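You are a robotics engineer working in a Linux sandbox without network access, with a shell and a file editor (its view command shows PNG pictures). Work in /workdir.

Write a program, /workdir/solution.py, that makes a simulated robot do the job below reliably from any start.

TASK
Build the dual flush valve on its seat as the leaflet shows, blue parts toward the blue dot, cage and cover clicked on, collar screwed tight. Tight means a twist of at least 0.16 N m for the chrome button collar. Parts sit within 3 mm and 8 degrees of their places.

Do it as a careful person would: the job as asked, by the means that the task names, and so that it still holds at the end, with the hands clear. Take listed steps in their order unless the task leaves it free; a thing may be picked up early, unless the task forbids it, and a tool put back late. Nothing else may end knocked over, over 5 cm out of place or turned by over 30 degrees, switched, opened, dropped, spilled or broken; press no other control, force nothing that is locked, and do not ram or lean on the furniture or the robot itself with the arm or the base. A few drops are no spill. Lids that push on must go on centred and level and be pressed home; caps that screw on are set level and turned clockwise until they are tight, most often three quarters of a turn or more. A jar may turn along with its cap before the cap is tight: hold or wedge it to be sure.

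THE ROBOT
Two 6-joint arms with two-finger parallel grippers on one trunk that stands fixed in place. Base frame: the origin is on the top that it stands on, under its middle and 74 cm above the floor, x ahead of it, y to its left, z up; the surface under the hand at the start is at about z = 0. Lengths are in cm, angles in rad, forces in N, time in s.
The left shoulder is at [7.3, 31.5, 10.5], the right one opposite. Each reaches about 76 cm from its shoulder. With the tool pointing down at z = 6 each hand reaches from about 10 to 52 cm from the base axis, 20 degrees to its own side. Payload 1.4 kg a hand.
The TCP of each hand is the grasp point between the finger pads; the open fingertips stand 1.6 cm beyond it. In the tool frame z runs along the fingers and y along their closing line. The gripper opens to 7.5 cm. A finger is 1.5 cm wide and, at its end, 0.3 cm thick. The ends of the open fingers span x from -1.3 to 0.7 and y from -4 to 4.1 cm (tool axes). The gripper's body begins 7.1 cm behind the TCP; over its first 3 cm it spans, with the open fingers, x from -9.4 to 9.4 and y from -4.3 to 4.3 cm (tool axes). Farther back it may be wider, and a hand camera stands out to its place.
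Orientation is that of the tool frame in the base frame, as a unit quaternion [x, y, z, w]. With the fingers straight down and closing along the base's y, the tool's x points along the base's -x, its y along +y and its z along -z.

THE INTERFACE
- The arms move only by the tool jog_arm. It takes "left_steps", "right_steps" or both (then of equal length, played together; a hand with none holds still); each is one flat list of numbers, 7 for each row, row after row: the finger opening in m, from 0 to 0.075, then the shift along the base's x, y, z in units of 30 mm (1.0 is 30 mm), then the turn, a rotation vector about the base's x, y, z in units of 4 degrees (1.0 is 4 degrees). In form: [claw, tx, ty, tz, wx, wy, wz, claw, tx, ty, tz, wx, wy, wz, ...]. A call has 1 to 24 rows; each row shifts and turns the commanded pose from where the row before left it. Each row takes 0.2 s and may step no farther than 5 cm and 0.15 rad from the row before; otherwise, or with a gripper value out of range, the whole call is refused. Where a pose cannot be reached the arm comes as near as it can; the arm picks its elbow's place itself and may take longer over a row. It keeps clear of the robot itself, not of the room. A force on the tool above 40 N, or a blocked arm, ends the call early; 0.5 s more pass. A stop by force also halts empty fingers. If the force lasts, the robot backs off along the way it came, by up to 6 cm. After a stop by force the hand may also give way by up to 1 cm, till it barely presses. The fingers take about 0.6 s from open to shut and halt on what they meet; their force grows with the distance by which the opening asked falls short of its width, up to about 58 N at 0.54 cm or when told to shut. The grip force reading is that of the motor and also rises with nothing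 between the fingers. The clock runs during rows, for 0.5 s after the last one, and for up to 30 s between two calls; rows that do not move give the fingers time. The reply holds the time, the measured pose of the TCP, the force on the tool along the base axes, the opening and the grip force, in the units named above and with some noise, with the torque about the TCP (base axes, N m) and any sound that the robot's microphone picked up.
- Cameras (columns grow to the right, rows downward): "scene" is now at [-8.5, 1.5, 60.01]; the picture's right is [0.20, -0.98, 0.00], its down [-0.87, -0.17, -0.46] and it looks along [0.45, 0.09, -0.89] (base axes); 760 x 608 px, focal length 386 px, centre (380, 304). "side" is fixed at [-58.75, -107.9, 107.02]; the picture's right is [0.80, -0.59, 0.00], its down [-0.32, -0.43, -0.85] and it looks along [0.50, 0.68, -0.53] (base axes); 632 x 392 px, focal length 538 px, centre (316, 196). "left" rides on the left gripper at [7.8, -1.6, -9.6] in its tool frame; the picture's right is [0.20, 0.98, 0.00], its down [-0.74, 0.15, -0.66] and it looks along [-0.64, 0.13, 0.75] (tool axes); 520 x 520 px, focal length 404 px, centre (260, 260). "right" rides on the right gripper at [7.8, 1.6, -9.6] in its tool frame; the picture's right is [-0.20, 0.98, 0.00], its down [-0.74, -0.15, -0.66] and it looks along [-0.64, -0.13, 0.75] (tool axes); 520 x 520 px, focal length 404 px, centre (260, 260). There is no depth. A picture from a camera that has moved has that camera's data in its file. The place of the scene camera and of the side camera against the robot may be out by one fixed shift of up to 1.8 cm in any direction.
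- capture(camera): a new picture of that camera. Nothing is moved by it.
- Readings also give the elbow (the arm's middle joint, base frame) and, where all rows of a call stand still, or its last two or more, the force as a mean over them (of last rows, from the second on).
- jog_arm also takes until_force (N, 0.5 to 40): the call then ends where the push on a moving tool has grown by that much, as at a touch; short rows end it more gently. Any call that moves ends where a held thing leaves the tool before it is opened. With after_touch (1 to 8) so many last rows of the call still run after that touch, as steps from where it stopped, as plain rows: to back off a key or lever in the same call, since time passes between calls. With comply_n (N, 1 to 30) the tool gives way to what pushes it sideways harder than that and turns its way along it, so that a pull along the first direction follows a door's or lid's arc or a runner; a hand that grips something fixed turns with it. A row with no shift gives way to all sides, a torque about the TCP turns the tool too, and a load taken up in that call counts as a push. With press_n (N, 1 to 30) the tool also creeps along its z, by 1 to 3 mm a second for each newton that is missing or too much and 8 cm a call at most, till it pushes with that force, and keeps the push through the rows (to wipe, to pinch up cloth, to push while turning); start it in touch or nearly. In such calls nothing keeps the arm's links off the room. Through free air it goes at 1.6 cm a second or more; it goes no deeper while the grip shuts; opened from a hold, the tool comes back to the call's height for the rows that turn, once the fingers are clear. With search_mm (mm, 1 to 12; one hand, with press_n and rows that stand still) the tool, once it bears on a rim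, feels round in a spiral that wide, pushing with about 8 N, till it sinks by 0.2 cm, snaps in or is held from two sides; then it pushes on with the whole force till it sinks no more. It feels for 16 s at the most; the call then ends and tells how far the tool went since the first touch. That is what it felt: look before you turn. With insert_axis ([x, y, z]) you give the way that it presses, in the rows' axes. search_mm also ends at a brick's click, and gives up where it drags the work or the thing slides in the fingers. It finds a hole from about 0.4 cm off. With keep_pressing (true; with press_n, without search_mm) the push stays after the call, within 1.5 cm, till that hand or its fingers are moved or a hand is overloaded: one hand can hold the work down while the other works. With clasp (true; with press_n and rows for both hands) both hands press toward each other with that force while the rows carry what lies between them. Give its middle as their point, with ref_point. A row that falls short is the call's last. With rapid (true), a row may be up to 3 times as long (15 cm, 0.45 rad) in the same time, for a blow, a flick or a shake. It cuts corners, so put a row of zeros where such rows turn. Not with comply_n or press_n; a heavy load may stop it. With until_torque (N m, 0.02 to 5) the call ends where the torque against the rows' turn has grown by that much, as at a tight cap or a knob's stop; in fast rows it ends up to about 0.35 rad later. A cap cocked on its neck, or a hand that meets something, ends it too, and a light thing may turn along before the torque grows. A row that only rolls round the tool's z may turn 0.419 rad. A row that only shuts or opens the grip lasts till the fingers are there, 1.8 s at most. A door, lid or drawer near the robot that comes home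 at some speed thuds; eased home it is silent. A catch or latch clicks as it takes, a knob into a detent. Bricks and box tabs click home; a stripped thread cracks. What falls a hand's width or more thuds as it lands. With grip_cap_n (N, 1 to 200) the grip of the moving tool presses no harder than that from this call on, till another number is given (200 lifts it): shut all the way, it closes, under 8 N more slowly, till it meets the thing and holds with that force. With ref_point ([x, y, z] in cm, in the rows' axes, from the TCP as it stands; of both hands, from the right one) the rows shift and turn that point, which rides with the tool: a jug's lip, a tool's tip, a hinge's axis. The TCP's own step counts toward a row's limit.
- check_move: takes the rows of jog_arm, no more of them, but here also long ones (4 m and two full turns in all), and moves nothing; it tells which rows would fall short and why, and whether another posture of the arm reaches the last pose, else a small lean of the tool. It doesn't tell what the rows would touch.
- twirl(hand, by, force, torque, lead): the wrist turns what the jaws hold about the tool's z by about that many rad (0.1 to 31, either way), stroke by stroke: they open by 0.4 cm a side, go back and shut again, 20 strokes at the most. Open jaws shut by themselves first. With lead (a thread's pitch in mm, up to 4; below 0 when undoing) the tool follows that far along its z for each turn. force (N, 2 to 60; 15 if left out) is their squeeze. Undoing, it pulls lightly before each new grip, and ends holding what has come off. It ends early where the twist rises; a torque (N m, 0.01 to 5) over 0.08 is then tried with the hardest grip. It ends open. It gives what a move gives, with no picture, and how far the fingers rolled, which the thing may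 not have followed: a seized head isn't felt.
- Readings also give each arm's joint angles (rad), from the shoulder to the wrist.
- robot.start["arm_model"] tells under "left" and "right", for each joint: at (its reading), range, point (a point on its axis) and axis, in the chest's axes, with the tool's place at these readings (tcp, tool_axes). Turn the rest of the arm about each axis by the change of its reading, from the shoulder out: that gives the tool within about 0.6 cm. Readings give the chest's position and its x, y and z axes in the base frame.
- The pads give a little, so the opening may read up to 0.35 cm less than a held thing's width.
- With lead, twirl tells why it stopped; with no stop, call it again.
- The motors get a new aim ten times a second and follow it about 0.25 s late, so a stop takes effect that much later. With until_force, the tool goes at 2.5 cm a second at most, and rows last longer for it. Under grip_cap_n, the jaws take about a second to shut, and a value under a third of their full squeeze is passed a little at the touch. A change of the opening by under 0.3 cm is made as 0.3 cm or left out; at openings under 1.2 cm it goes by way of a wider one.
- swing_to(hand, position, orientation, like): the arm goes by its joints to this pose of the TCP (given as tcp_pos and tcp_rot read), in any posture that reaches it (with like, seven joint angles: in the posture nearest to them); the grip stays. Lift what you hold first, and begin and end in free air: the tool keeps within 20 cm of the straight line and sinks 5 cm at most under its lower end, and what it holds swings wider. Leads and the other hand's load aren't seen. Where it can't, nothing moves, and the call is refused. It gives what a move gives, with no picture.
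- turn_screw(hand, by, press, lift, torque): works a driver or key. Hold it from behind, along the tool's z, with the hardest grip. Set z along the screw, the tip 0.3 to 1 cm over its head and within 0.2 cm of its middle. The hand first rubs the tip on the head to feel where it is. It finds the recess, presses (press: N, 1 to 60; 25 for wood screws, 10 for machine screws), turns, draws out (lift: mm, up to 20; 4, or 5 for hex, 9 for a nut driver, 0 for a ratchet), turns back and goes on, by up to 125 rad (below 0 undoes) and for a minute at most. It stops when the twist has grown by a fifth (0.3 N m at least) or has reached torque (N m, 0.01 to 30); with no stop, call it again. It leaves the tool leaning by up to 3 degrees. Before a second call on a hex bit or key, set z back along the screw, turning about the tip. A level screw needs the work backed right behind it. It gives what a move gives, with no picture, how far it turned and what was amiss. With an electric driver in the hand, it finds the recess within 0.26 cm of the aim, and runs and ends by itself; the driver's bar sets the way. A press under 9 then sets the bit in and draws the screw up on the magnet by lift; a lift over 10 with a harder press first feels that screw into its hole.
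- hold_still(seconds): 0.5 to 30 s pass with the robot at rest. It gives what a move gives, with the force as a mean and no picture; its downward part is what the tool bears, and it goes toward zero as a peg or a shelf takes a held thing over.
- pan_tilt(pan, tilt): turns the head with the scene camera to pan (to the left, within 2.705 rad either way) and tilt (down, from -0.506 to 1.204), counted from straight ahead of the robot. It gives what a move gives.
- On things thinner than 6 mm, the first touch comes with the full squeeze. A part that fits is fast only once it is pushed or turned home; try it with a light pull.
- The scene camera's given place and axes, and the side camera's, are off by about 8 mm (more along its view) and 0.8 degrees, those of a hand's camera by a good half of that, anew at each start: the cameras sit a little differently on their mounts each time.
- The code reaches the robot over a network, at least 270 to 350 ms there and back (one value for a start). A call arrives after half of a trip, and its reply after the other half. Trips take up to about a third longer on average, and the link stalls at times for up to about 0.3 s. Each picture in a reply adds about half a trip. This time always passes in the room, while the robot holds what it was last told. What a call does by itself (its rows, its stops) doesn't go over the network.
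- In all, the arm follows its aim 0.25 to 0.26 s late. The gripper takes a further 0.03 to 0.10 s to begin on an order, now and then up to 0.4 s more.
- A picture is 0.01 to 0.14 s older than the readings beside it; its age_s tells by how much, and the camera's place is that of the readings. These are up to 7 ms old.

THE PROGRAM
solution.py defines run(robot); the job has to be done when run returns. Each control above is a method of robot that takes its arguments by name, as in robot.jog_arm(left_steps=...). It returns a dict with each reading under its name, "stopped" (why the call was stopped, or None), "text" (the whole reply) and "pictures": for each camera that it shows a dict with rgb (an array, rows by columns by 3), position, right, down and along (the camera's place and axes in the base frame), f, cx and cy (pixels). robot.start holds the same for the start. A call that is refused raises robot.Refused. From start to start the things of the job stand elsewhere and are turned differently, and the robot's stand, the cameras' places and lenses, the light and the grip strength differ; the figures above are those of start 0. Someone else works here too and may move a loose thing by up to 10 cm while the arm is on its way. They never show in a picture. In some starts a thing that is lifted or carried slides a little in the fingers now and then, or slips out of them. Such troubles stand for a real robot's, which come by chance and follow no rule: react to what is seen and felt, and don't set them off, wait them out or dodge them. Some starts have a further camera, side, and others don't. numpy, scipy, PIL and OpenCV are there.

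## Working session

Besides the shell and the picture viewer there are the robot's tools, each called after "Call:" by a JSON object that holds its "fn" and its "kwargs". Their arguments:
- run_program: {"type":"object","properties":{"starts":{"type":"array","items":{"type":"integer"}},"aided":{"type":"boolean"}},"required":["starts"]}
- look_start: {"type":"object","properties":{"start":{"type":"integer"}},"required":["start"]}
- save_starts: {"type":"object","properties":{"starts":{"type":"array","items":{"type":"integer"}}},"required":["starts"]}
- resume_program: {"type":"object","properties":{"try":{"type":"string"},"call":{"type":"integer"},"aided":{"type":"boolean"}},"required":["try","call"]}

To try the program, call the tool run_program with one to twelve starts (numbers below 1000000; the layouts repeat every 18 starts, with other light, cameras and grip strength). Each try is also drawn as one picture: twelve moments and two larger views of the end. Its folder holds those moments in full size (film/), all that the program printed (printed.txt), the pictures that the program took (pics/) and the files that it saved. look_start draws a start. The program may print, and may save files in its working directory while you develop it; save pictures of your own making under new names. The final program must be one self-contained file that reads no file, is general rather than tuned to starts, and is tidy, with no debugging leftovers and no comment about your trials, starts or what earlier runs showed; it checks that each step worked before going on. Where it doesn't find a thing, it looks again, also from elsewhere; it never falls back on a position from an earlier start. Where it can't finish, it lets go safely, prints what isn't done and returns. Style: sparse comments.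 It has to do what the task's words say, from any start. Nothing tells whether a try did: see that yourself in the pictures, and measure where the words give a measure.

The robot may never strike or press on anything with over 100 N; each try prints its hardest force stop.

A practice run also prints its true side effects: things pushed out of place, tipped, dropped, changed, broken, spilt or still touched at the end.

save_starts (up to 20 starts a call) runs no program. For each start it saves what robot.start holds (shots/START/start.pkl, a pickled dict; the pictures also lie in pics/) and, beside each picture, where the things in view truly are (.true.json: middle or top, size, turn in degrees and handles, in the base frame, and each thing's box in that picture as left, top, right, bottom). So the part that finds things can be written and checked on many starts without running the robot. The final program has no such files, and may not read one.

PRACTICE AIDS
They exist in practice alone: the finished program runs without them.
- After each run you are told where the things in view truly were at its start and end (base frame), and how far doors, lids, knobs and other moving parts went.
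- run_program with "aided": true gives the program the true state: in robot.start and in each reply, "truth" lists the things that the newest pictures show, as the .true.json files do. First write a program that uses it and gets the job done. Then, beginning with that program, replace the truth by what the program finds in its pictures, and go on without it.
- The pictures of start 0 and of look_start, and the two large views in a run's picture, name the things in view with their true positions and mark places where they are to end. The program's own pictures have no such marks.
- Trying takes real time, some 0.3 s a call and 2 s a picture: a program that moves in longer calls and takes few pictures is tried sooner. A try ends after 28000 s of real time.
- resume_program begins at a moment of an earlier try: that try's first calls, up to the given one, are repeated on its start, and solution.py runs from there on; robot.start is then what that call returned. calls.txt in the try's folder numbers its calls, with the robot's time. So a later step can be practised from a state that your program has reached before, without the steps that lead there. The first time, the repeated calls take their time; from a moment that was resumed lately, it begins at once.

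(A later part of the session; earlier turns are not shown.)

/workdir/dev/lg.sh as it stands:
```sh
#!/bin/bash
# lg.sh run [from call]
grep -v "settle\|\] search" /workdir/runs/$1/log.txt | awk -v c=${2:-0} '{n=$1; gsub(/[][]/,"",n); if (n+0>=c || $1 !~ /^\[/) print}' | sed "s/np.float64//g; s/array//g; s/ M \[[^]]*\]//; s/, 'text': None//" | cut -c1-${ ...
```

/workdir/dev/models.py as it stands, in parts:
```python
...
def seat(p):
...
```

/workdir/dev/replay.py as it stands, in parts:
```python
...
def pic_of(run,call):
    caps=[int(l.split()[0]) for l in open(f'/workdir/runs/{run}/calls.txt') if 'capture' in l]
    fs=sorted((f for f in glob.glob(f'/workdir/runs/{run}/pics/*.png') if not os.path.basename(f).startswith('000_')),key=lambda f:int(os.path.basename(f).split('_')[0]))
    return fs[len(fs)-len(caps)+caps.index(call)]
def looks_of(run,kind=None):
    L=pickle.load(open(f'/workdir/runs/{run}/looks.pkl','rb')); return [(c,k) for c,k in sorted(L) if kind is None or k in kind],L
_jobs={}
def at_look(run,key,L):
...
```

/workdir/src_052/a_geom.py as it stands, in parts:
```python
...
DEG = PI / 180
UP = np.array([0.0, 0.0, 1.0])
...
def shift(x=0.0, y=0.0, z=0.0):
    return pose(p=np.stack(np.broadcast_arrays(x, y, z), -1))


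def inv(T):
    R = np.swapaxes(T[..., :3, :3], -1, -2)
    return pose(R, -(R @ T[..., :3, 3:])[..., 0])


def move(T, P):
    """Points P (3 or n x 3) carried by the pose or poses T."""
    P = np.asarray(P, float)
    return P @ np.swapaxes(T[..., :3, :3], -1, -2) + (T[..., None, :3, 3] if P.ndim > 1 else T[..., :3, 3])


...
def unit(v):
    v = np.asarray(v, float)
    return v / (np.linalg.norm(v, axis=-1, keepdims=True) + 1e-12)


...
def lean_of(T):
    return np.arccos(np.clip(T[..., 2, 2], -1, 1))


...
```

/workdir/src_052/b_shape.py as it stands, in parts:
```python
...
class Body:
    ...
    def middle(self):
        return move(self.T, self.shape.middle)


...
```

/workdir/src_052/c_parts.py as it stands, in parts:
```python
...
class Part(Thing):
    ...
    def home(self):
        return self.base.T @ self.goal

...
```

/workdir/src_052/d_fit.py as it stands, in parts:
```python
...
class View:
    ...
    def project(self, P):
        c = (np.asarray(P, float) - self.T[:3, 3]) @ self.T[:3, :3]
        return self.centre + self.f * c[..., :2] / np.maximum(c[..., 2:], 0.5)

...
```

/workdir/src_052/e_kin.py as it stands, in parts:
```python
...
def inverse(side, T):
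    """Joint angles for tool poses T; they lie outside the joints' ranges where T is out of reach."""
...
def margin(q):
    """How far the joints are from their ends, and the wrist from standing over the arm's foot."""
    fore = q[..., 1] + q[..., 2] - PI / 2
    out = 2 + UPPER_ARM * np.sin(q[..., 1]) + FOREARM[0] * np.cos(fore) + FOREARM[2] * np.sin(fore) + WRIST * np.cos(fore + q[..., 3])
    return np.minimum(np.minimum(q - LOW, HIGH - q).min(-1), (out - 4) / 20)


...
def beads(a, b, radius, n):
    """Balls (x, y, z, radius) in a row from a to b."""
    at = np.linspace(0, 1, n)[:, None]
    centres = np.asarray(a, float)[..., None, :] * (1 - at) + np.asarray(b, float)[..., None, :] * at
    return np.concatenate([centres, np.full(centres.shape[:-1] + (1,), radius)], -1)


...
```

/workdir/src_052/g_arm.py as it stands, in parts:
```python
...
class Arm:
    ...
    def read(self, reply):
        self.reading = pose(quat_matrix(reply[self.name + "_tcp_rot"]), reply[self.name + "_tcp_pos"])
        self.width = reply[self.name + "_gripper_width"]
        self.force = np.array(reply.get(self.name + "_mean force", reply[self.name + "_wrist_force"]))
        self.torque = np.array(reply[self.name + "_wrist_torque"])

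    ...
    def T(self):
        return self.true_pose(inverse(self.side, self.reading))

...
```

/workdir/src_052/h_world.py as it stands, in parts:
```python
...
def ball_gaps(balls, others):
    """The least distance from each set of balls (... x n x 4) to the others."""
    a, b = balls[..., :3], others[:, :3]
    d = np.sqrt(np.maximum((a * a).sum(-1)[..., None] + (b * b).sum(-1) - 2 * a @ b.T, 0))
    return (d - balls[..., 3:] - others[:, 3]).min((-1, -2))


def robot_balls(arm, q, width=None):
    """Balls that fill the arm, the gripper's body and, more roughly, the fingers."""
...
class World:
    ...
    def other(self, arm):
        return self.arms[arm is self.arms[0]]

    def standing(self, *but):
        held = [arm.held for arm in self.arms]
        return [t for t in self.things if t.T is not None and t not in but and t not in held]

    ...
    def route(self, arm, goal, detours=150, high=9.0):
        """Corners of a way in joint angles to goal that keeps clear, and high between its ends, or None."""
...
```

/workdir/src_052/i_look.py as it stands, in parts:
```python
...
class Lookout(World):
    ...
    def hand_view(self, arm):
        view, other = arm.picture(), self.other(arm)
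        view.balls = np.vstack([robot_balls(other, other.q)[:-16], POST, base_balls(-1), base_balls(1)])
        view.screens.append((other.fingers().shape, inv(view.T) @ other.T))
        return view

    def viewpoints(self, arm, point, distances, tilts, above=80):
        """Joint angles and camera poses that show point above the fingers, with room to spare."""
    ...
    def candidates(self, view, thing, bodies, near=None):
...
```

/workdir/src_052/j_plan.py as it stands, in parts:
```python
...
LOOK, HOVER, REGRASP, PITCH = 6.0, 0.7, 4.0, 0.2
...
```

View /workdir/v/a.jpg

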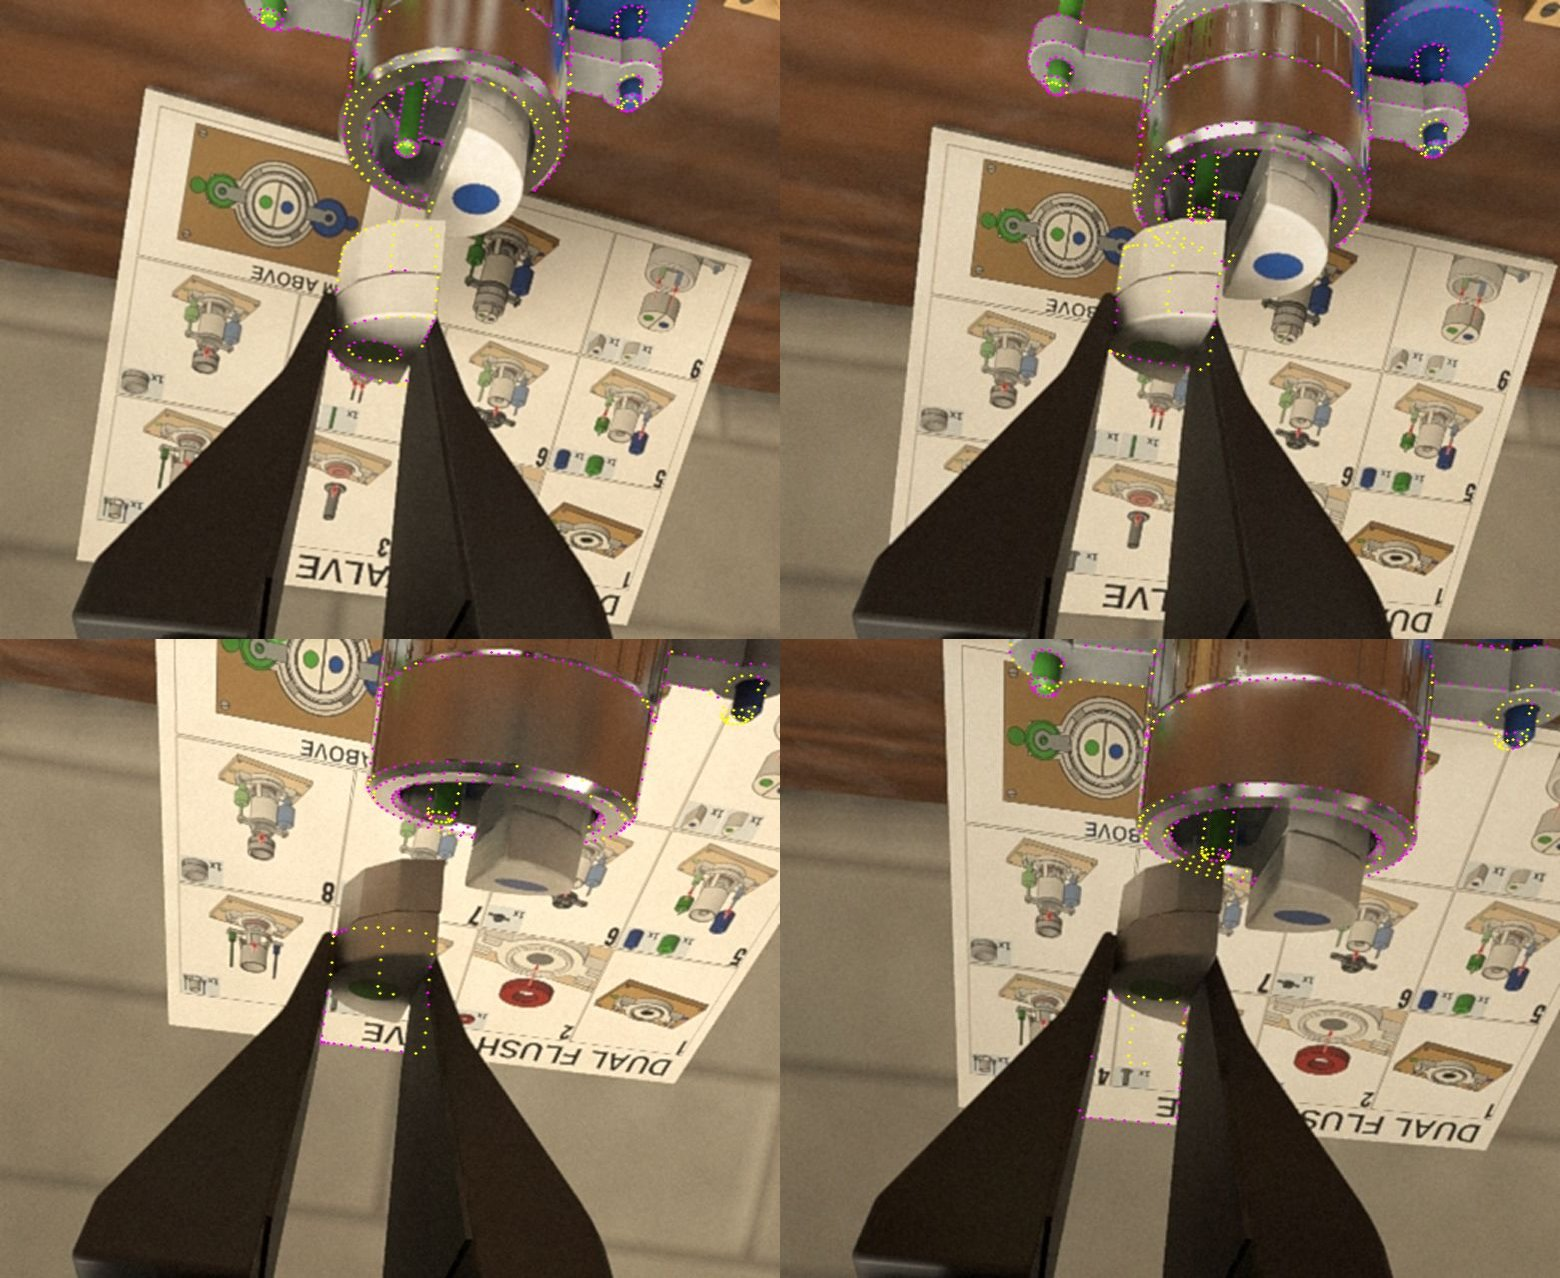

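```bash
cd /workdir && cat > dev/t40.py <<'EOF'
exec(open('/workdir/dev/replay.py').read())
run=sys.argv[1]; keys,L=looks_of(run,['sight_held']); key=min(k for k in keys if k[0]>=int(sys.argv[2]))
job,args=at_look(run,key,L); print(key,args[0].name,args[1])
worker=args[0]; part=worker.held; home=part.home()
print('seat',job.seat.T[:3,3],'leaflet',job.leaflet.T[:3,3],'worker q',worker.q)
heights = np.r_[part.clear + HOVER + np.array([1.5, 0.8, 0]), part.clear / 2, 0]
sweep = inverse(worker.side, home @ shift(z=heights) @ inv(worker.grip)); print(margin(sweep))
sweep = sweep[(margin(sweep) > 0.08) | (np.arange(5) > 1)]
point=move(home, UP * (part.entry + part.clear) / 2.5)
arm=job.other(worker); print('other',arm.q,arm.target)
for dist,tilts_,above in (((22, 25, 28, 32, 37), (5, 15, 25, 35),50),((22, 25, 28, 32, 37,42), (-5,5, 15, 25, 35,45,55),50),((22, 25, 28, 32, 37,42), (-15,-5,5, 15, 25, 35,45,55),150),((22, 25, 28, 32, 37,42), (5, 15, 25, 35,45,55),0)):
    q,cameras=job.viewpoints(arm,point,dist,tilts_,above=above)
    taken = robot_balls(worker, sweep).reshape(-1, 4); sights = unit(point - cameras[:, :3, 3])
    g=np.array([ball_gaps(robot_balls(arm, x, 7.5), taken) for x in q])
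    l=np.array([ball_gaps(beads(cameras[k, :3, 3], point - 3 * sights[k], 1.0, 12), robot_balls(worker, worker.q)[:-16]) for k in range(len(q))])
    print(len(q),'gap>4.5',(g>4.5).sum(),'gap>3',(g>3).sum(),'line',(l>0.5).sum(),'both',((g>4.5)&(l>0.5)).sum(),((g>3)&(l>0)).sum())
    for k in np.flatnonzero((g>4.5)&(l>0.5))[:6]: print('  ',k,q[k],g[k].round(1),l[k].round(1),sights[k],job.route(arm,q[k]) is not None)
EOF
python3 dev/t40.py 052_start66 499; cat src/j_plan.py
```

```text
(500, 'sight_held') left []
seat [32.67  2.01  0.  ] leaflet [62.15  7.51  0.01] worker q [0.94 0.33 1.05 1.42 2.   0.89]
[0.13 0.17 0.21 0.29 0.34]
other [-1.75  0.01  1.2   1.4   1.57  0.  ] [-1.75  0.    1.2   1.4   1.57  0.  ]
27 gap>4.5 0 gap>3 2 line 27 both 0 2
80 gap>4.5 18 gap>3 27 line 80 both 18 27
   28 [ 1.6  -0.63  2.25  0.86  2.32  0.71] 5.0 7.8 [ 0.88  0.48 -0.02] True
   29 [ 1.72 -0.5   1.9   1.33  2.26  0.95] 8.7 5.6 [ 0.86  0.47 -0.19] True
   30 [ 1.92 -0.6   2.19  1.2   2.48  1.13] 9.9 7.9 [ 0.88  0.48 -0.02] True
   43 [ 1.06 -0.69  2.07  0.98  1.7   0.13] 5.4 7.5 [ 0.71  0.68 -0.19] True
   44 [ 1.11 -0.93  2.38  0.75  1.76  0.13] 6.4 9.3 [ 0.72  0.69 -0.02] True
   45 [ 1.22 -0.82  2.05  1.16  1.81  0.25] 10.1 7.5 [ 0.71  0.68 -0.19] True
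57 gap>4.5 8 gap>3 12 line 56 both 8 12
   32 [ 0.98 -0.78  2.05  0.92  1.65  0.06] 5.5 7.3 [ 0.67  0.7  -0.25] True
   33 [ 1.01 -0.57  1.61  1.33  1.67  0.1 ] 8.5 5.6 [ 0.64  0.65 -0.41] True
   42 [ 0.5  -0.57  2.01  0.85  1.06 -0.4 ] 5.1 8.0 [ 0.47  0.85 -0.25] True
   43 [ 0.53 -0.42  1.63  1.24  1.15 -0.46] 5.1 6.6 [ 0.45  0.79 -0.41] True
   44 [ 0.35 -0.65  1.97  1.03  0.95 -0.53] 8.7 8.0 [ 0.47  0.85 -0.25] True
   45 [ 0.04 -0.67  1.88  1.36  0.75 -0.84] 13.1 8.1 [ 0.47  0.85 -0.25] True
93 gap>4.5 22 gap>3 32 line 93 both 22 32
   32 [ 1.61 -0.62  2.4   0.7   2.33  0.72] 4.7 9.2 [0.88 0.46 0.1 ] True
   33 [ 1.59 -0.4   1.79  1.38  2.07  0.88] 7.2 4.7 [ 0.86  0.45 -0.24] True
   34 [ 1.77 -0.53  2.1   1.2   2.27  1.01] 8.0 7.2 [ 0.88  0.46 -0.07] True
   35 [ 1.92 -0.6   2.37  1.01  2.48  1.12] 9.6 9.2 [0.88 0.46 0.1 ] True
   36 [ 2.25 -0.45  2.3   1.38  2.53  1.68] 14.6 9.3 [0.88 0.46 0.1 ] True
   51 [ 1.2  -0.65  1.93  1.28  1.75  0.26] 8.1 6.9 [ 0.72  0.65 -0.24] True
# ---------------------------------------------------------------- planning grasps

LOOK, HOVER, REGRASP, PITCH = 6.0, 0.7, 4.0, 0.2
Step = namedtuple("Step", "arm T G span opening then goal")
HEIGHTS = np.array([0, 0.15, 0.3, 0.45, 0.6, 0.75, 0.9, 1.3, 1.8, 2.5, 3.5, 5, 7])


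def opening_for(width):
    return np.minimum(width + 2.2, 7.3)


def hand_balls(side, opening):
    return np.vstack([finger_balls(opening), palm_balls(side, opening)])


def side_grasps(part, tilts, holds, depths):
    """Tool poses in the part's frame whose jaws close across its axis, and what speaks against each."""
    headings = [h for h in np.arange(24 if part.turns else 1) * 15 * DEG if part.pinch(h)[2] < 1.1]
    heading, tilt, hold, depth = (g.ravel() for g in np.meshgrid(headings, tilts * DEG, holds, depths))
    x, y, stagger = np.array([part.pinch(h) for h in headings])[np.searchsorted(headings, heading)].T
    G = tool_pose(np.c_[x, y, hold], heading, tilt) @ shift(-0.05 - 0.3 * np.sin(2 * tilt) * (depth < 0.5), 0, depth - 1.72)
    cost = 0.4 * (depth < 0.5) + 2 * (depth < 0.3) + 0.25 * np.array([holds.index(h) for h in hold]) + 3 * stagger
    return G, cost + 1.5 * (part.across is None) * (np.abs(np.cos(heading)) > 0.7)


def reachable(part, G, widths):
    """Which of the tool poses G the open fingers get to without meeting the part."""
    ok = np.zeros(len(G), bool)
    for width in np.unique(widths):
        k = np.flatnonzero(widths == width)
        for opening, back in ((width + 0.7, 0), (opening_for(width), 1), (opening_for(width), 2.5)):
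            balls = carry_balls(G[k] @ shift(z=-back), hand_balls(1, opening))
            room = part.shape.distance(balls[..., :3].reshape(-1, 3)).reshape(balls.shape[:-1]) - balls[..., 3]
            k = k[room.min(1) > 0.05]
        ok[k] = True
    return ok


@lru_cache(maxsize=None)
def grasps(part):
    """Tool poses in the part's frame, what speaks against each, and in which of its rests each can be taken."""
    G, cost = side_grasps(part, np.r_[-175:-30:10, -30:40:5, 45:185:10], part.holds, (0.4, 1.0))
    widths = part.widths(G)
    usable, ok = np.zeros((len(part.rests), len(G)), bool), reachable(part, G, widths)
    for width in np.unique(widths[ok]):
        k = np.flatnonzero(ok & (widths == width))
        hand = np.vstack([finger_balls(width + 0.7), palm_balls(1, width), palm_balls(-1, width)])
        for i, rest in enumerate(part.rests):
            for spin in part.alike()[::6] if part.turns == 0 else [np.eye(4)]:
                T = rest @ spin @ G[k]
                balls = carry_balls(T, hand)
                usable[i, k] |= (np.abs(T[:, 2, 1]) < 0.05) & (T[:, 2, 2] < -0.45) & ((balls[..., 2] - balls[..., 3]).min(1) > 0.1)
    k = usable.any(0)
    return G[k], cost[k], usable[:, k]


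@lru_cache(maxsize=None)
def spare_grasps(part):
    """Tool poses in the part's frame from all sides and from end to end, what speaks against each, and the widths."""
    depths, length, found = np.array([0.13, 0.4, 1.0]), np.ptp(part.shape.points[:, 2]), []
    for across, hold in [(part.across, hold) for hold in part.holds] + part.rims:
        G, cost = side_grasps(part, np.arange(-180, 180, 10), [hold], depths)
        found.append((G, cost, np.full(len(G), across) if across else part.widths(G)))
    if length < 5:
        heading, roll, depth = (g.ravel() for g in np.meshgrid(np.arange(24 if part.turns else 1) * 15 * DEG, (1, -1), depths))
        G = pose(rz(heading) @ rx(roll * PI / 2), part.shape.middle) @ shift(-0.05, 0, depth - 1.72)
        found.append((G, 1 + 2 * (depth < 0.3), np.full(len(G), length.round(1))))
    G, cost, widths = (np.concatenate(a) for a in zip(*found))
    k = reachable(part, G, widths)
    return G[k], cost[k], widths[k]


def strain(q):
    """What speaks against working at joint angles q; infinite where a joint is too near its end."""
    m = margin(q)
    return np.where(m > 0.11, 4 * np.maximum(0.3 - m, 0) + 0.5 * (q[..., 4] - PI / 2) ** 2 + 0.05 * q[..., 5] ** 2, np.inf)


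class Planner(Lookout):
    """Chooses the hand and the grasp for a part, and where to set it down in between if no single grasp will do."""

    def rooms(self, arm, part, q, openings):
        """The room around the arm, but for the part, at joint angles q (m x n x 6) with jaws this wide open (n)."""
        room = np.zeros(q.shape[:2])
        for opening in np.unique(openings):
            room[:, openings == opening] = [self.room(arm, step[openings == opening], opening, [part]) for step in q]
        return room

    def table_costs(self, arm, part, poses, G, exact, openings=None):
        """For each pose of the part (n) and grasp (m), the cost of taking it or setting it down, and the best spin."""
        spins, aslant = part.alike(), 0.45 if exact and (part.across or poses[0, 2, 3] > 5) else 0.12
        if exact:
            poses = shift(z=np.maximum(0.02 - move(poses, part.shape.points)[..., 2].min(1), 0)) @ poses
        T = poses[:, None, None] @ spins[None, :, None] @ G
        cost = np.full(T.shape[:3], np.inf)
        k = np.nonzero((np.abs(T[..., 2, 1]) < (aslant if openings is None else 0.55)) & (T[..., 2, 2] < -0.43))
        T = T[k]
        q = inverse(arm.side, np.array([T, T @ shift(z=-LOOK), shift(z=3) @ T, T @ shift(z=-2.5)][:4 if exact else 2]))
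        c = strain(q).max(0) + (np.arccos(-T[:, 2, 2].clip(-1, 1)) / 0.8) ** 2 + 5 * np.abs(T[:, 2, 1])
        c += 0.06 * np.maximum(np.linalg.norm(T[:, :2, 3] - (6, -30 * arm.side), axis=1) - 45, 0)
        ok = np.flatnonzero(c < np.inf)
        if exact and len(ok):
            openings = opening_for(part.widths(G)) if openings is None else openings
            room = self.rooms(arm, part, q[:, ok], openings[k[2][ok]]).min(0)
            c[ok] += np.where(room > 0.08, 2 * np.maximum(0.6 - room, 0), np.inf)
        cost[k] = c
        return cost.min(1), spins[cost.argmin(1)]

    def release_costs(self, arm, part, T, least):
        """For tool poses T at the part's home (n), what speaks against letting go at each of HEIGHTS (m x n)."""
        heights = HEIGHTS[HEIGHTS < part.clear]
        q, widths = inverse(arm.side, shift(z=heights)[:, None] @ T), part.widths(inv(part.home()) @ T)
        room = self.rooms(arm, part, q, widths + 0.7)
        if part.beside():
            room = np.minimum(room, self.rooms(arm, part, q, widths)) + 0.1
        room = np.minimum.accumulate(room[::-1])[::-1]
        allowed = (room > least) & (heights <= (0 if part.firm else part.entry - 0.25))[:, None]
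        return np.where(allowed, 2 * np.maximum(0.4 - room, 0) + 4 * heights[:, None] / (part.entry + 0.5), np.inf)

    def release_height(self, arm, home):
        """How high above home the held part must be let go for the fingers to keep clear of the valve."""
        for least in (0.1, 0.0, -0.15):
            costs = self.release_costs(arm, arm.held, (home @ inv(arm.grip))[None], least)[:, 0]
            if costs.min() < np.inf:
                return HEIGHTS[costs.argmin()]
        raise Trouble(f"the {arm.held.name} sits badly in the fingers")

    def goal_costs(self, arm, part, G, push):
        """For each grasp, the cost of fitting the part, and its best spin."""
        spins = part.spins
        T = (part.home() @ spins[:, None] @ G).reshape(-1, 4, 4)
        q = inverse(arm.side, shift(z=np.linspace(0, max(part.clear + HOVER, 3), 4))[:, None] @ T)
        lean = np.arccos(-T[:, 2, 2].clip(-1, 1))
        cost = strain(q).max(0) + ((lean - 0.15) / 0.42) ** 2 + 3 * np.maximum(T[:, 2, 0], 0)
        cost += 3 * (lean > 0.68)
        cost[(lean > 0.95) | ~may_press(arm.side, q[0], push)] = np.inf
        ok = np.flatnonzero(cost < np.inf)
        if len(ok):
            cost[ok] += self.release_costs(arm, part, T[ok], 0.1).min(0)
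        cost = cost.reshape(len(spins), -1)
        strokes = 12 / np.maximum(np.isfinite(cost).sum(0), 1) * (part.name == "collar")
        askew = 6 * part.beside() * (np.abs(G[:, 0, 1] * G[:, 1, 1]) > 0.3)
        return cost.min(0) + strokes + askew, spins[cost.argmin(0)]

    def free_spots(self, part, count):
        """Places on the table with room around them, spread out."""
        x, y = (g.ravel() for g in np.meshgrid(np.arange(12, 47, 2.0), np.arange(-46, 47, 2.0)))
        spots = np.c_[x, y + self.seat.T[1, 3], 0 * x]
        room = np.linalg.norm(spots[:, None, :2] - [(0, 0), (6, 30), (6, -30)], axis=2).min(1) - 12
        for thing in self.standing(part):
            room = np.minimum(room, thing.shape.distance(move(inv(thing.T), spots + 0.3 * UP)) - 5 * (thing is self.leaflet))
        room[np.linalg.norm(spots[:, None, :2] - [(6, 30), (6, -30)], axis=2).min(1) > 47] = 0
        chosen = []
        while len(chosen) < count and room.max() > part.shape.radius + 1:
            chosen.append(spots[np.minimum(room, part.shape.radius + 8).argmax()])
            room[np.linalg.norm(spots - chosen[-1], axis=1) < 9] = 0
        return chosen

    def stops(self, part, count=14):
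        """Poses on the table at which the part may be set down, with the index of each one's rest."""
        poses = [(pose(rz(yaw), spot) @ rest, i) for spot in self.free_spots(part, count) for i, rest in enumerate(part.rests)
                 for yaw in (np.arange(24) * 15 * DEG if part.turns or i else [0])]
        return np.array([T for T, _ in poses]).reshape(-1, 4, 4), np.array([i for _, i in poses], int)

    def plan(self, part):
        """The next step, which fits the part or sets it down where a better grasp can take it; or None."""

        def step(a, g, then, goal):
            span = float(part.widths(G[g]))
            return Step(self.arms[a], part.T @ spins[a, g], G[g], span, opening_for(span), then, goal)

        G, own, usable = grasps(part)
        takes, spins = (np.array(a)[:, 0] for a in zip(*(self.table_costs(arm, part, part.T[None], G, True) for arm in self.arms)))
        homes, home_spins = (np.array(a) for a in zip(*(self.goal_costs(arm, part, G, part.push) for arm in self.arms)))
        takes = takes + own + self.dislike(part, spins, G)
        a, g = np.unravel_index((takes + homes).argmin(), takes.shape)
        direct = step(a, g, "fit_part", part.goal @ home_spins[a, g])
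        if takes[a, g] + homes[a, g] < takes.min() + homes.min() + REGRASP:
            note("plan", part=part, cost=(takes[a, g], homes[a, g]), G=G[g], arm=self.arms[a])
            return direct
        poses, rests = self.stops(part)
        stop = np.full((len(poses), 2, len(G)), np.inf, np.float32)
        stop_spins = {}

        def weigh(rows, exact):
            k = np.flatnonzero(usable[rests[rows[0]]])
            for i, arm in enumerate(self.arms):
                stop[rows[:, None], i, k], spin = self.table_costs(arm, part, poses[rows], G[k], exact)
                if exact:
                    stop_spins[rows[0], i] = dict(zip(k, spin[0]))

        for rest in np.unique(rests):
            for rows in np.array_split(np.flatnonzero(rests == rest), 14):
                if len(rows):
                    weigh(rows, False)
        for _ in range(40 if len(poses) else 0):
            onward = homes
            for _ in range(3):
                from_stop = (stop + own + onward).min((1, 2)) + REGRASP
                onward = np.minimum(homes, (stop + from_stop[:, None, None]).min(0))
            a, g = np.unravel_index((takes + onward).argmin(), takes.shape)
            if takes[a, g] + onward[a, g] == np.inf:
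                break
            chain_of, holding = [], (a, g)
            while onward[holding] < homes[holding] and len(chain_of) < 4:
                chain_of.append((stop[(slice(None), *holding)] + from_stop).argmin())
                holding = np.unravel_index((stop[chain_of[-1]] + own + onward).argmin(), takes.shape)
            if not chain_of:
                return direct
            unsure = [p for p in chain_of if (p, 0) not in stop_spins]
            if not unsure:
                note("plan", part=part, cost=(takes[a, g], onward[a, g]), G=G[g], arm=self.arms[a], chain=poses[chain_of])
                return step(a, g, "set_down", poses[chain_of[0]] @ stop_spins[chain_of[0], a][g])
            weigh(np.array(unsure[:1]), True)
        return direct if (takes + homes).min() < np.inf else None

    def rescue(self, part):
        """A step that takes a part in an awkward pose by any grasp, to pass it to the other hand; or None."""
        G, own, widths = spare_grasps(part)
        takes, spins = (np.array(a)[:, 0] for a in zip(*(self.table_costs(arm, part, part.T[None], G, True, widths + 1.4)
                                                          for arm in self.arms)))
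        takes, steps = takes + own + self.dislike(part, spins, G), []
        while takes.min() < np.inf and len(steps) < 10:
            a, g = np.unravel_index(takes.argmin(), takes.shape)
            steps.append(Step(self.arms[a], part.T @ spins[a, g], G[g], widths[g], widths[g] + 1.4, "hand_over", None))
            takes[a, np.linalg.norm((G - G[g])[:, :3] * [1, 1, 1, 0.4], axis=(1, 2)) < 0.45] = np.inf
            if self.meeting(self.arms[a], part, G[g], widths[g]):
                note("plan", part=part, cost=(len(steps), widths[g]), G=G[g], arm=self.arms[a], release="RESCUE")
                return steps[-1]
        return steps[0] if steps else None

    def meeting(self, giver, part, held, span):
        """How a part in the grasp held can pass to the other hand: both tools' poses and the part's in the air, and its goal."""
        taker = self.other(giver)
        G, own, _ = grasps(part)
        homes, spins = self.goal_costs(taker, part, G, part.push)
        x, y, heading, tilt, roll = (g.ravel() for g in np.meshgrid(
            (22, 34), (-10, 0, 10), *(np.arange(*r) * DEG for r in ((0, 360, 20), (20, 125, 20), (0, 360, 30)))))
        tools = tool_pose(np.c_[x, y, 0 * x + 28], heading, tilt) @ pose(rz(roll))
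        q = inverse(giver.side, np.array([tools, tools @ shift(z=-LOOK)]))
        k = np.flatnonzero(margin(q).min(0) > 0.2)
        k = k[self.room(giver, q[0, k], span) > 2]
        tools, q, best = tools[k], q[:, k], (np.inf, None)
        given = carry_balls(held @ shift(z=[0, -1.5, -3]), hand_balls(giver.side, span + 1.0)).reshape(-1, 4)
        for g in np.argsort(homes + own)[:30]:
            if homes[g] + own[g] >= best[0]:
                break
            opening = opening_for(float(part.widths(G[g])))
            rooms = np.min([ball_gaps(carry_balls(part.alike() @ G[g] @ shift(z=-back), hand_balls(taker.side, width)), given)
                            for back, width in ((0, opening - 2.2), (0, opening), (2, opening))], 0)
            alike, rooms = part.alike()[rooms > 0.15], rooms[rooms > 0.15]
            poses = tools[:, None] @ inv(held) @ alike
            p = inverse(taker.side, np.array([poses @ G[g], poses @ G[g] @ shift(z=-LOOK)]))
            upward = (poses @ G[g] @ taker.mount)[..., 2, 2]
            costs = homes[g] + own[g] + strain(p).max(0) + strain(q).max(0)[:, None] + 3 * np.maximum(1 - rooms, 0) + 2 * (1 + upward)
            for i, j in zip(*np.unravel_index(np.argsort(costs, None)[:20], costs.shape)):
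                ours, theirs = robot_balls(giver, q[0, i], span), robot_balls(taker, p[0, i, j], opening)
                apart = min(ball_gaps(ours[:-16], theirs), ball_gaps(theirs[:-16], ours))
                if costs[i, j] < best[0] and apart > 1 and self.room(taker, p[:, i, j], opening).min() > 2:
                    best = costs[i, j], (tools[i], poses[i, j] @ G[g], poses[i, j], part.goal @ spins[g])
        return best[1]

    def dislike(self, part, spins, G):
        """A cost for grasps like those that have failed on this part."""
        R = (part.T @ spins @ G)[..., :3, :3]
        cost = np.zeros(R.shape[:2])
        for arm, failed in part.failed:
            a = self.arms.index(arm)
            cost[a] += 3 * np.exp(-((R[a] - failed[:3, :3]) ** 2).sum((1, 2)) / 0.3)
        return cost
```

```bash
cd /workdir && for d in runs/05[02]_start* runs/049*; do echo -n "$(basename $d): "; awk '/ held /{ n=0; for(i=1;i<=NF;i++){ if($i=="own"){j=i+1; while($j!="base"){n++;j++}} } if(n<2){name=$3" "$4; c[name]++} } END{for(k in c) printf "%s x%d; ",k,c[k]; print ""}' $d/log.txt; done
```

```text
050_start49: stopped in x1; 
050_start50: 
050_start51: green push x1; 
050_start52: blue push x1; stopped in x1; 
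050_start53: 
050_start54: stopped in x1; 
050_start56: stopped in x1; 
050_start57: green push x1; 
050_start58: the left x1; 
050_start59: blue float x4; stopped in x1; 
050_start60: 
050_start61: blue push x1; 
052_start62: stopped in x1; 
052_start63: 
052_start64: 
052_start65: 
052_start66: stopped in x2; green button x6; 
052_start67: 
052_start68: 
052_start69: collar own x4; 
052_start70: blue push x1; 
052_start71: 
052_start72: green float x1; 
052_start73: 
049_start14: stopped in x1; 
049_start15: 
049_start16: 
049_start17: stopped in x2; 
```

```bash
cd /workdir && cat src/a_geom.py | sed -n 1,115p; dev/lg.sh 052_start71 0 200 | sed -n 1,6p; dev/lg.sh 052_start71 450 200 | head -50
```

```text
"""Builds the dual flush valve with two arms, guided by 3D models fitted to the pictures. Lengths in cm."""
from collections import namedtuple
from contextlib import suppress
from copy import copy
from functools import lru_cache

import cv2
import numpy as np
from scipy.optimize import least_squares
from scipy.spatial import ConvexHull

cv2.setNumThreads(1)
PI = np.pi
DEG = PI / 180
UP = np.array([0.0, 0.0, 1.0])


# ---------------------------------------------------------------- geometry

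def rot(w):
    return cv2.Rodrigues(np.asarray(w, float))[0]


def rotvec(R):
    v = np.array([R[2, 1] - R[1, 2], R[0, 2] - R[2, 0], R[1, 0] - R[0, 1]]) / 2
    s, c = norm(v), (R[0, 0] + R[1, 1] + R[2, 2] - 1) / 2
    if s > 1e-6:
        return v * (np.arctan2(s, c) / s)
    return v if c > 0 else cv2.Rodrigues(np.ascontiguousarray(R))[0].ravel()


def axis_turn(i, angle):
    R = np.zeros(np.shape(angle) + (3, 3))
    j, k = (i + 1) % 3, (i + 2) % 3
    R[..., i, i] = 1
    R[..., j, j] = R[..., k, k] = np.cos(angle)
    R[..., k, j] = np.sin(angle)
    R[..., j, k] = -R[..., k, j]
    return R


def rx(angle):
    return axis_turn(0, angle)


def ry(angle):
    return axis_turn(1, angle)


def rz(angle):
    return axis_turn(2, angle)


def pose(R=np.eye(3), p=(0, 0, 0)):
    T = np.zeros(np.broadcast_shapes(np.shape(R)[:-2], np.shape(p)[:-1]) + (4, 4))
    T[..., :3, :3], T[..., :3, 3], T[..., 3, 3] = R, p, 1
    return T


def shift(x=0.0, y=0.0, z=0.0):
    return pose(p=np.stack(np.broadcast_arrays(x, y, z), -1))


def inv(T):
    R = np.swapaxes(T[..., :3, :3], -1, -2)
    return pose(R, -(R @ T[..., :3, 3:])[..., 0])


def move(T, P):
    """Points P (3 or n x 3) carried by the pose or poses T."""
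    P = np.asarray(P, float)
    return P @ np.swapaxes(T[..., :3, :3], -1, -2) + (T[..., None, :3, 3] if P.ndim > 1 else T[..., :3, 3])


def nudge(T, d):
    """T shifted by d[:3] and turned about its own origin by d[3:], in base axes."""
    return pose(rot(d[3:]) @ T[:3, :3], T[:3, 3] + d[:3])


def gap(A, B):
    """The nudge that takes A to B."""
    return np.concatenate([B[:3, 3] - A[:3, 3], rotvec(B[:3, :3] @ A[:3, :3].T)])


def norm(v):
    return float(np.sqrt(np.dot(v, v)))


def unit(v):
    v = np.asarray(v, float)
    return v / (np.linalg.norm(v, axis=-1, keepdims=True) + 1e-12)


def wrap(a, period=2 * PI):
    return (a + period / 2) % period - period / 2


def yaw_of(T):
    return np.arctan2(T[..., 1, 0], T[..., 0, 0])


def lean_of(T):
    return np.arccos(np.clip(T[..., 2, 2], -1, 1))


def turn_onto(a, b):
    v = np.cross(a, b)
    return rot(unit(v) * np.arctan2(norm(v), np.dot(a, b)))


def quat_matrix(q):
    q = unit(q) * (1 if q[3] >= 0 else -1)
    return rot(unit(q[:3]) * 2 * np.arctan2(norm(q[:3]), q[3]))


[34] calibrated 10 seat [34.99 21.31  1.55] [[14, -5, -27, -49, -8, 32, 0, -8, -2, 4, 9, -1, 2, 1], [-22, 14, -21, 8, 21, 5, 0, -2, 1, -13, -5, 1, -2, 3]] rms [0.3 0.6 0.3mm 0.1 0.1 0.1deg]
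[50] found {'leaflet': [65.5, 28.4], 'seat': [35.0, 21.3], 'rod stand': [28.7, -2.4], 'nest': [37.8, 36.4], 'washer': [17.2, 24.8], 'lift tube': [28.0, 36.0], 'cage': [46.9, -10.4], 'blue float': [26.
[50] ===== washer 231s
[50] plan washer left cost 0.7+1.1 tilt -0 tcp z 2.17 at [17.22 24.84 -0.  ]  []
[52] inspect washer score 0.80 edges 0.70 163 moved [-0.9 0.7 -0.0mm 0.3 -0.1 0.0deg] z -0.00
[55]   reach {'crept': ([-0., -0.,  0.])} [-1.4 0.1 -1.1mm -0.1 0.1 0.2deg] F [ 0.9 -0.5  0.5] w 6.98
[454] placed collar own 0.53/263 base 0.74/178
[454]   result collar [-0.0 -0.0 0.0mm -0.2 0.1 -0.0deg]
[454] ===== blue button 983s
[456] inspect blue button score 0.45 edges 0.43 65 moved [0.0 -1.4 -2.4mm 1.5 -5.8 -1.9deg] z 1.80
[456] plan blue button right cost 5.0+4.1 tilt 100 tcp z 1.82 at [15.97  8.69  1.8 ] RESCUE []
[461] inspect blue button score 0.56 edges 0.49 104 moved [1.3 7.4 1.6mm -12.3 8.3 -10.9deg] z 1.96
[466] inspect blue button score 0.44 edges 0.40 69 moved [4.8 -8.9 -9.5mm -10.5 -3.1 0.3deg] z 1.01
[466] plan blue button right cost 2.0+2.2 tilt -180 tcp z 1.10 at [16.58  8.54  1.01] RESCUE []
[471] inspect blue button score 0.48 edges 0.38 64 moved [-5.8 5.1 2.4mm -14.3 -1.9 -1.7deg] z 1.25
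[476] inspect blue button score 0.43 edges 0.45 65 moved [4.8 -7.1 -7.0mm 23.3 2.6 7.5deg] z 0.56
[476] plan blue button right cost 2.0+2.2 tilt -180 tcp z 1.10 at [16.48  8.34  0.56] RESCUE []
[481] inspect blue button score 0.46 edges 0.40 73 moved [-5.6 4.4 12.8mm -19.0 -0.5 -4.2deg] z 1.84
[486] inspect blue button score 0.47 edges 0.44 67 moved [4.6 -3.7 -10.3mm 23.2 -0.5 5.9deg] z 0.81
[486] plan blue button right cost 1.0+2.2 tilt -180 tcp z 1.10 at [16.39  8.42  0.81] RESCUE []
[491] inspect blue button score 0.46 edges 0.37 69 moved [-4.4 5.4 6.4mm -25.1 -1.1 -6.3deg] z 1.44
[491] TROUBLE the blue button does not stay in one place
[498] inspect blue button score 0.43 edges 0.43 68 moved [5.9 -5.3 -10.4mm 11.9 1.8 1.3deg] z 0.40
[498] plan blue button right cost 2.0+2.2 tilt -180 tcp z 1.10 at [16.54  8.42  0.4 ] RESCUE []
[503] inspect blue button score 0.48 edges 0.38 65 moved [-5.5 5.8 10.0mm -12.6 -1.1 -3.1deg] z 1.40
[508] inspect blue button score 0.47 edges 0.46 69 moved [5.7 -7.3 -9.1mm 22.1 2.8 5.7deg] z 0.49
[508] plan blue button right cost 2.0+2.2 tilt -180 tcp z 1.10 at [16.56  8.27  0.49] RESCUE []
[513] inspect blue button score 0.46 edges 0.36 67 moved [-5.9 10.8 1.4mm -23.5 -2.6 -3.2deg] z 0.63
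[518] inspect blue button score 0.43 edges 0.45 70 moved [6.2 -11.0 -1.7mm 23.6 3.0 3.4deg] z 0.46
[518] plan blue button right cost 2.0+2.2 tilt -180 tcp z 1.10 at [16.59  8.24  0.46] RESCUE []
[523] inspect blue button score 0.48 edges 0.37 66 moved [-6.1 11.9 -0.8mm -24.6 -3.8 -3.2deg] z 0.37
[528] inspect blue button score 0.48 edges 0.45 69 moved [6.4 -12.8 -0.4mm 23.9 3.9 2.8deg] z 0.34
[528] plan blue button right cost 2.0+2.2 tilt -180 tcp z 1.10 at [16.61  8.15  0.34] RESCUE []
[533] inspect blue button score 0.41 edges 0.61 90 moved [13.1 12.8 19.1mm -4.7 88.1 -2.0deg] z 2.25
[533] TROUBLE the blue button does not stay in one place
[540] inspect blue button score 0.42 edges 0.67 67 moved [-0.7 0.8 2.1mm -6.1 -2.1 -3.4deg] z 2.45
[540] plan blue button right cost 2.0+2.0 tilt -170 tcp z -0.22 at [17.84  9.51  2.45] RESCUE []
[545] inspect blue button score 0.41 edges 0.62 98 moved [1.1 -3.2 0.8mm 7.2 1.6 3.1deg] z 2.53
[548]   reach {'crept': ([ 0., -0., -0.])} [-0.8 -0.0 1.2mm -0.0 0.2 0.2deg] F [-0.1 -1.5  1.1] w 3.31
[549]   gripped {}  F [ 0.07 -0.62  1.  ] w 1.91
[551] SLIP blue button 0.30 -> 0.30 [-1.8 -0.3 4.5mm -1.8 0.2 -1.7deg]
[555] inspect blue button score 0.21 edges 0.55 88 moved [-4.3 -1.5 5.2mm 1.8 1.8 0.1deg] z 29.45
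[558]   reach {'crept': ([ 0.,  0., -0.])} [0.5 -0.8 -0.5mm -0.1 0.4 0.0deg] F [2.3 1.2 1.3] w 4.21
[559]   gripped {}  F [0.71 0.34 0.27] w 1.87
[568] SLIP blue button 0.23 -> 0.23 [-0.2 -0.2 1.7mm -0.2 -0.7 0.8deg]
[568] held blue button own 0.22/72 0.35/46 base 0.69/108 0.54/61 grip [-0.1 0.1 0.3mm -0.2 0.0 -0.0deg] local [0.4 -1.3 -0.3mm -0.1 0.1 0.2deg]
[568]   hover blue button [1.0 1.9 22.7mm 0.5 -0.8 -0.6deg]
[575] held blue button own 0.37/84 0.52/47 base 0.73/157 0.53/61 grip [-0.0 0.0 0.1mm -0.1 0.1 -0.2deg] local [0.2 -0.7 1.1mm 0.2 -0.1 0.1deg]
[575]   hover blue button [0.7 -0.9 -2.2mm -0.5 0.2 0.7deg]
[582] SLIP blue button 0.28 -> 0.28 [0.3 -0.1 -0.6mm 0.0 0.1 0.2deg]
[582] held blue button own 0.34/84 0.46/46 base 0.73/147 0.53/61 grip [-0.1 0.0 0.2mm 0.1 0.1 -0.1deg] local [0.0 -0.7 1.1mm 0.1 -0.0 0.2deg]
[582]   hover blue button [0.2 -0.1 1.1mm 0.2 0.1 -0.3deg]
[583]   sink {'rows': 8, 'gone': 0.9} [3.5 -0.8 -8.9mm -0.5 -1.9 0.1deg] F [ 1.88 -0.47  3.95] w 1.87
[584]   sink {'rows': 4, 'gone': 0.16} [1.6 -1.2 -1.6mm -0.2 -3.5 -0.4deg] F [-0.91  0.23  7.19] w 1.87
[586] SLIP blue button 0.29 -> 0.29 [-0.3 0.1 0.3mm -0.2 -0.2 -0.4deg]
[586] held blue button own 0.32/89 0.52/45 base 0.72/121 0.54/62 grip [-0.0 0.0 0.1mm 0.0 0.0 -0.1deg] local [0.6 -1.1 0.6mm 0.2 0.4 0.1deg]
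```

```bash
cd /workdir && cat > dev/t41.py <<'EOF'
exec(open('/workdir/dev/replay.py').read())
run='052_start71'; keys,L=looks_of(run,['inspect'])
tiles=[]
for c in (456,461,466,533,540,545):
    job,args=at_look(run,(c,'inspect'),L)
    part=args[1]; f=pic_of(run,c); arm=[a for a in job.arms if a.name in f][0]
    job.robot.inner.queue=[f] if hasattr(job.robot,'inner') else None
    _jobs[run][1].queue=[f]
    view=job.hand_view(arm)
    print(c,part.name,part.middle(),'twin',part.twin.T is not None and part.twin.middle())
    for p in (part,part.twin):
        found=job.candidates(view,p,job.standing(part,part.twin),part.middle())
        print('   ',p.name,[('%.2f'%s,round(lean_of(T)/DEG)) for s,T in found[:4]])
    px=view.project(part.middle()).astype(int); im=cv2.copyMakeBorder(view.rgb[...,::-1],70,70,70,70,0)
    tiles.append(cv2.resize(im[px[1]:px[1]+140,px[0]:px[0]+140],None,fx=2.5,fy=2.5))
cv2.imwrite('/workdir/v/a.jpg',np.vstack([np.hstack(tiles[:3]),np.hstack(tiles[3:])]))
EOF
sed -i 's/    job.robot.inner.queue.*//' dev/t41.py; python3 dev/t41.py; grep "search" runs/052_start71/log.txt | head -20; grep "found {" runs/052_start71/log.txt; sed -n 34,52p runs/052_start71/calls.txt | cut -c1-120
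```

```text
456 blue button [17.03  9.12  0.98] twin [60.25  6.84  0.98]
    blue button [('0.39', 179), ('0.39', 179), ('0.33', 90), ('0.33', 90)]
    green button [('0.77', 0), ('0.75', 0), ('0.39', 179), ('0.33', 90)]
461 blue button [17.15  8.97  0.86] twin [60.25  6.84  0.98]
    blue button [('0.40', 179), ('0.40', 179), ('0.38', 90), ('0.37', 90)]
    green button [('0.80', 0), ('0.77', 0), ('0.40', 179), ('0.38', 90)]
466 blue button [17.14  9.27  0.85] twin [60.25  6.84  0.98]
    blue button [('0.39', 179), ('0.33', 180), ('0.32', 89), ('0.32', 90)]
    green button [('0.77', 0), ('0.73', 0), ('0.39', 179), ('0.32', 89)]
533 blue button [17.68  8.07 -0.75] twin [60.25  6.84  0.98]
    blue button [('0.38', 179), ('0.35', 88), ('0.31', 90), ('0.30', 91)]
    green button [('0.65', 0), ('0.64', 0), ('0.38', 179), ('0.35', 88)]
540 blue button [16.87  9.24  1.15] twin [60.25  6.84  0.98]
    blue button [('0.39', 179), ('0.33', 180), ('0.32', 90), ('0.32', 89)]
    green button [('0.77', 0), ('0.74', 0), ('0.39', 179), ('0.32', 90)]
545 blue button [16.82  9.26  1.34] twin [60.25  6.84  0.98]
    blue button [('0.39', 179), ('0.39', 179), ('0.34', 89), ('0.33', 89)]
    green button [('0.69', 0), ('0.66', 0), ('0.39', 179), ('0.34', 89)]
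[4] search {'low': {}}
[38] search {'low': {'rod stand': 0.52, 'cage': 0.39, 'blue button': 0.44, 'green button': 0.31}}
[40] search {'low': {'rod stand': 0.52, 'cage': 0.46, 'blue button': 0.44, 'green button': 0.31}}
[42] search {'low': {'rod stand': 0.54, 'cage': 0.46, 'blue button': 0.45, 'green button': 0.31}}
[45] search {'low': {'rod stand': 0.54, 'cage': 0.46, 'blue button': 0.45, 'green button': 0.37}}
[47] search {'low': {'rod stand': 0.54, 'cage': 0.46, 'blue button': 0.45, 'green button': 0.37}}
[49] search {'low': {'rod stand': 0.54, 'cage': 0.46, 'blue button': 0.45, 'green button': 0.37}}
[50] found {'leaflet': [65.5, 28.4], 'seat': [35.0, 21.3], 'rod stand': [28.7, -2.4], 'nest': [37.8, 36.4], 'washer': [17.2, 24.8], 'lift tube': [28.0, 36.0], 'cage': [46.9, -10.4], 'blue float': [26.0, 7.6], 'green float': [20.2, -6.1], 'cover': [43.0, 46.4], 'blue push rod': [28.7, -0.2], 'green push rod': [28.7, -4.4], 'collar': [47.3, 27.4], 'blue button': [17.0, 9.1], 'green button': [60.2, 6.8]}
34 101.6 s jog_arm
35 115.8 s pan_tilt
36 116.2 s capture
37 118.1 s pan_tilt
38 118.5 s capture
39 127.7 s pan_tilt
40 128.0 s capture
41 132.4 s pan_tilt
42 132.8 s capture
43 141.2 s jog_arm
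44 142.7 s jog_arm
45 143.0 s capture
46 148.9 s jog_arm
47 149.2 s capture
48 154.7 s jog_arm
49 155.0 s capture
50 158.6 s pan_tilt
51 163.1 s jog_arm
52 163.5 s capture
```

View /workdir/v/a.jpg

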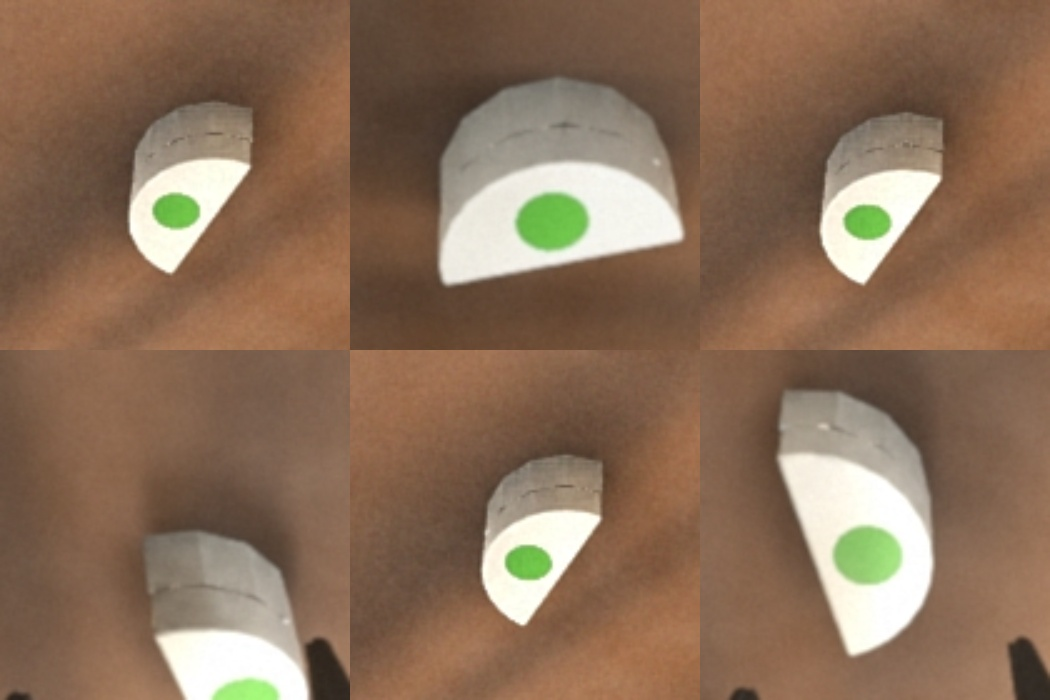

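```bash
cd /workdir && cat > dev/t42.py <<'EOF'
exec(open('/workdir/dev/replay.py').read())
run='052_start71'
ims=[cv2.imread(pic_of(run,c))[:520,:760] for c in (38,40,42,45,47,49)]
ims=[cv2.copyMakeBorder(i,0,520-i.shape[0],0,760-i.shape[1],0) for i in ims]
cv2.imwrite('/workdir/v/a.jpg',np.vstack([np.hstack(ims[:2]),np.hstack(ims[2:4]),np.hstack(ims[4:])]))
EOF
python3 dev/t42.py
```

```text
(no output)
```

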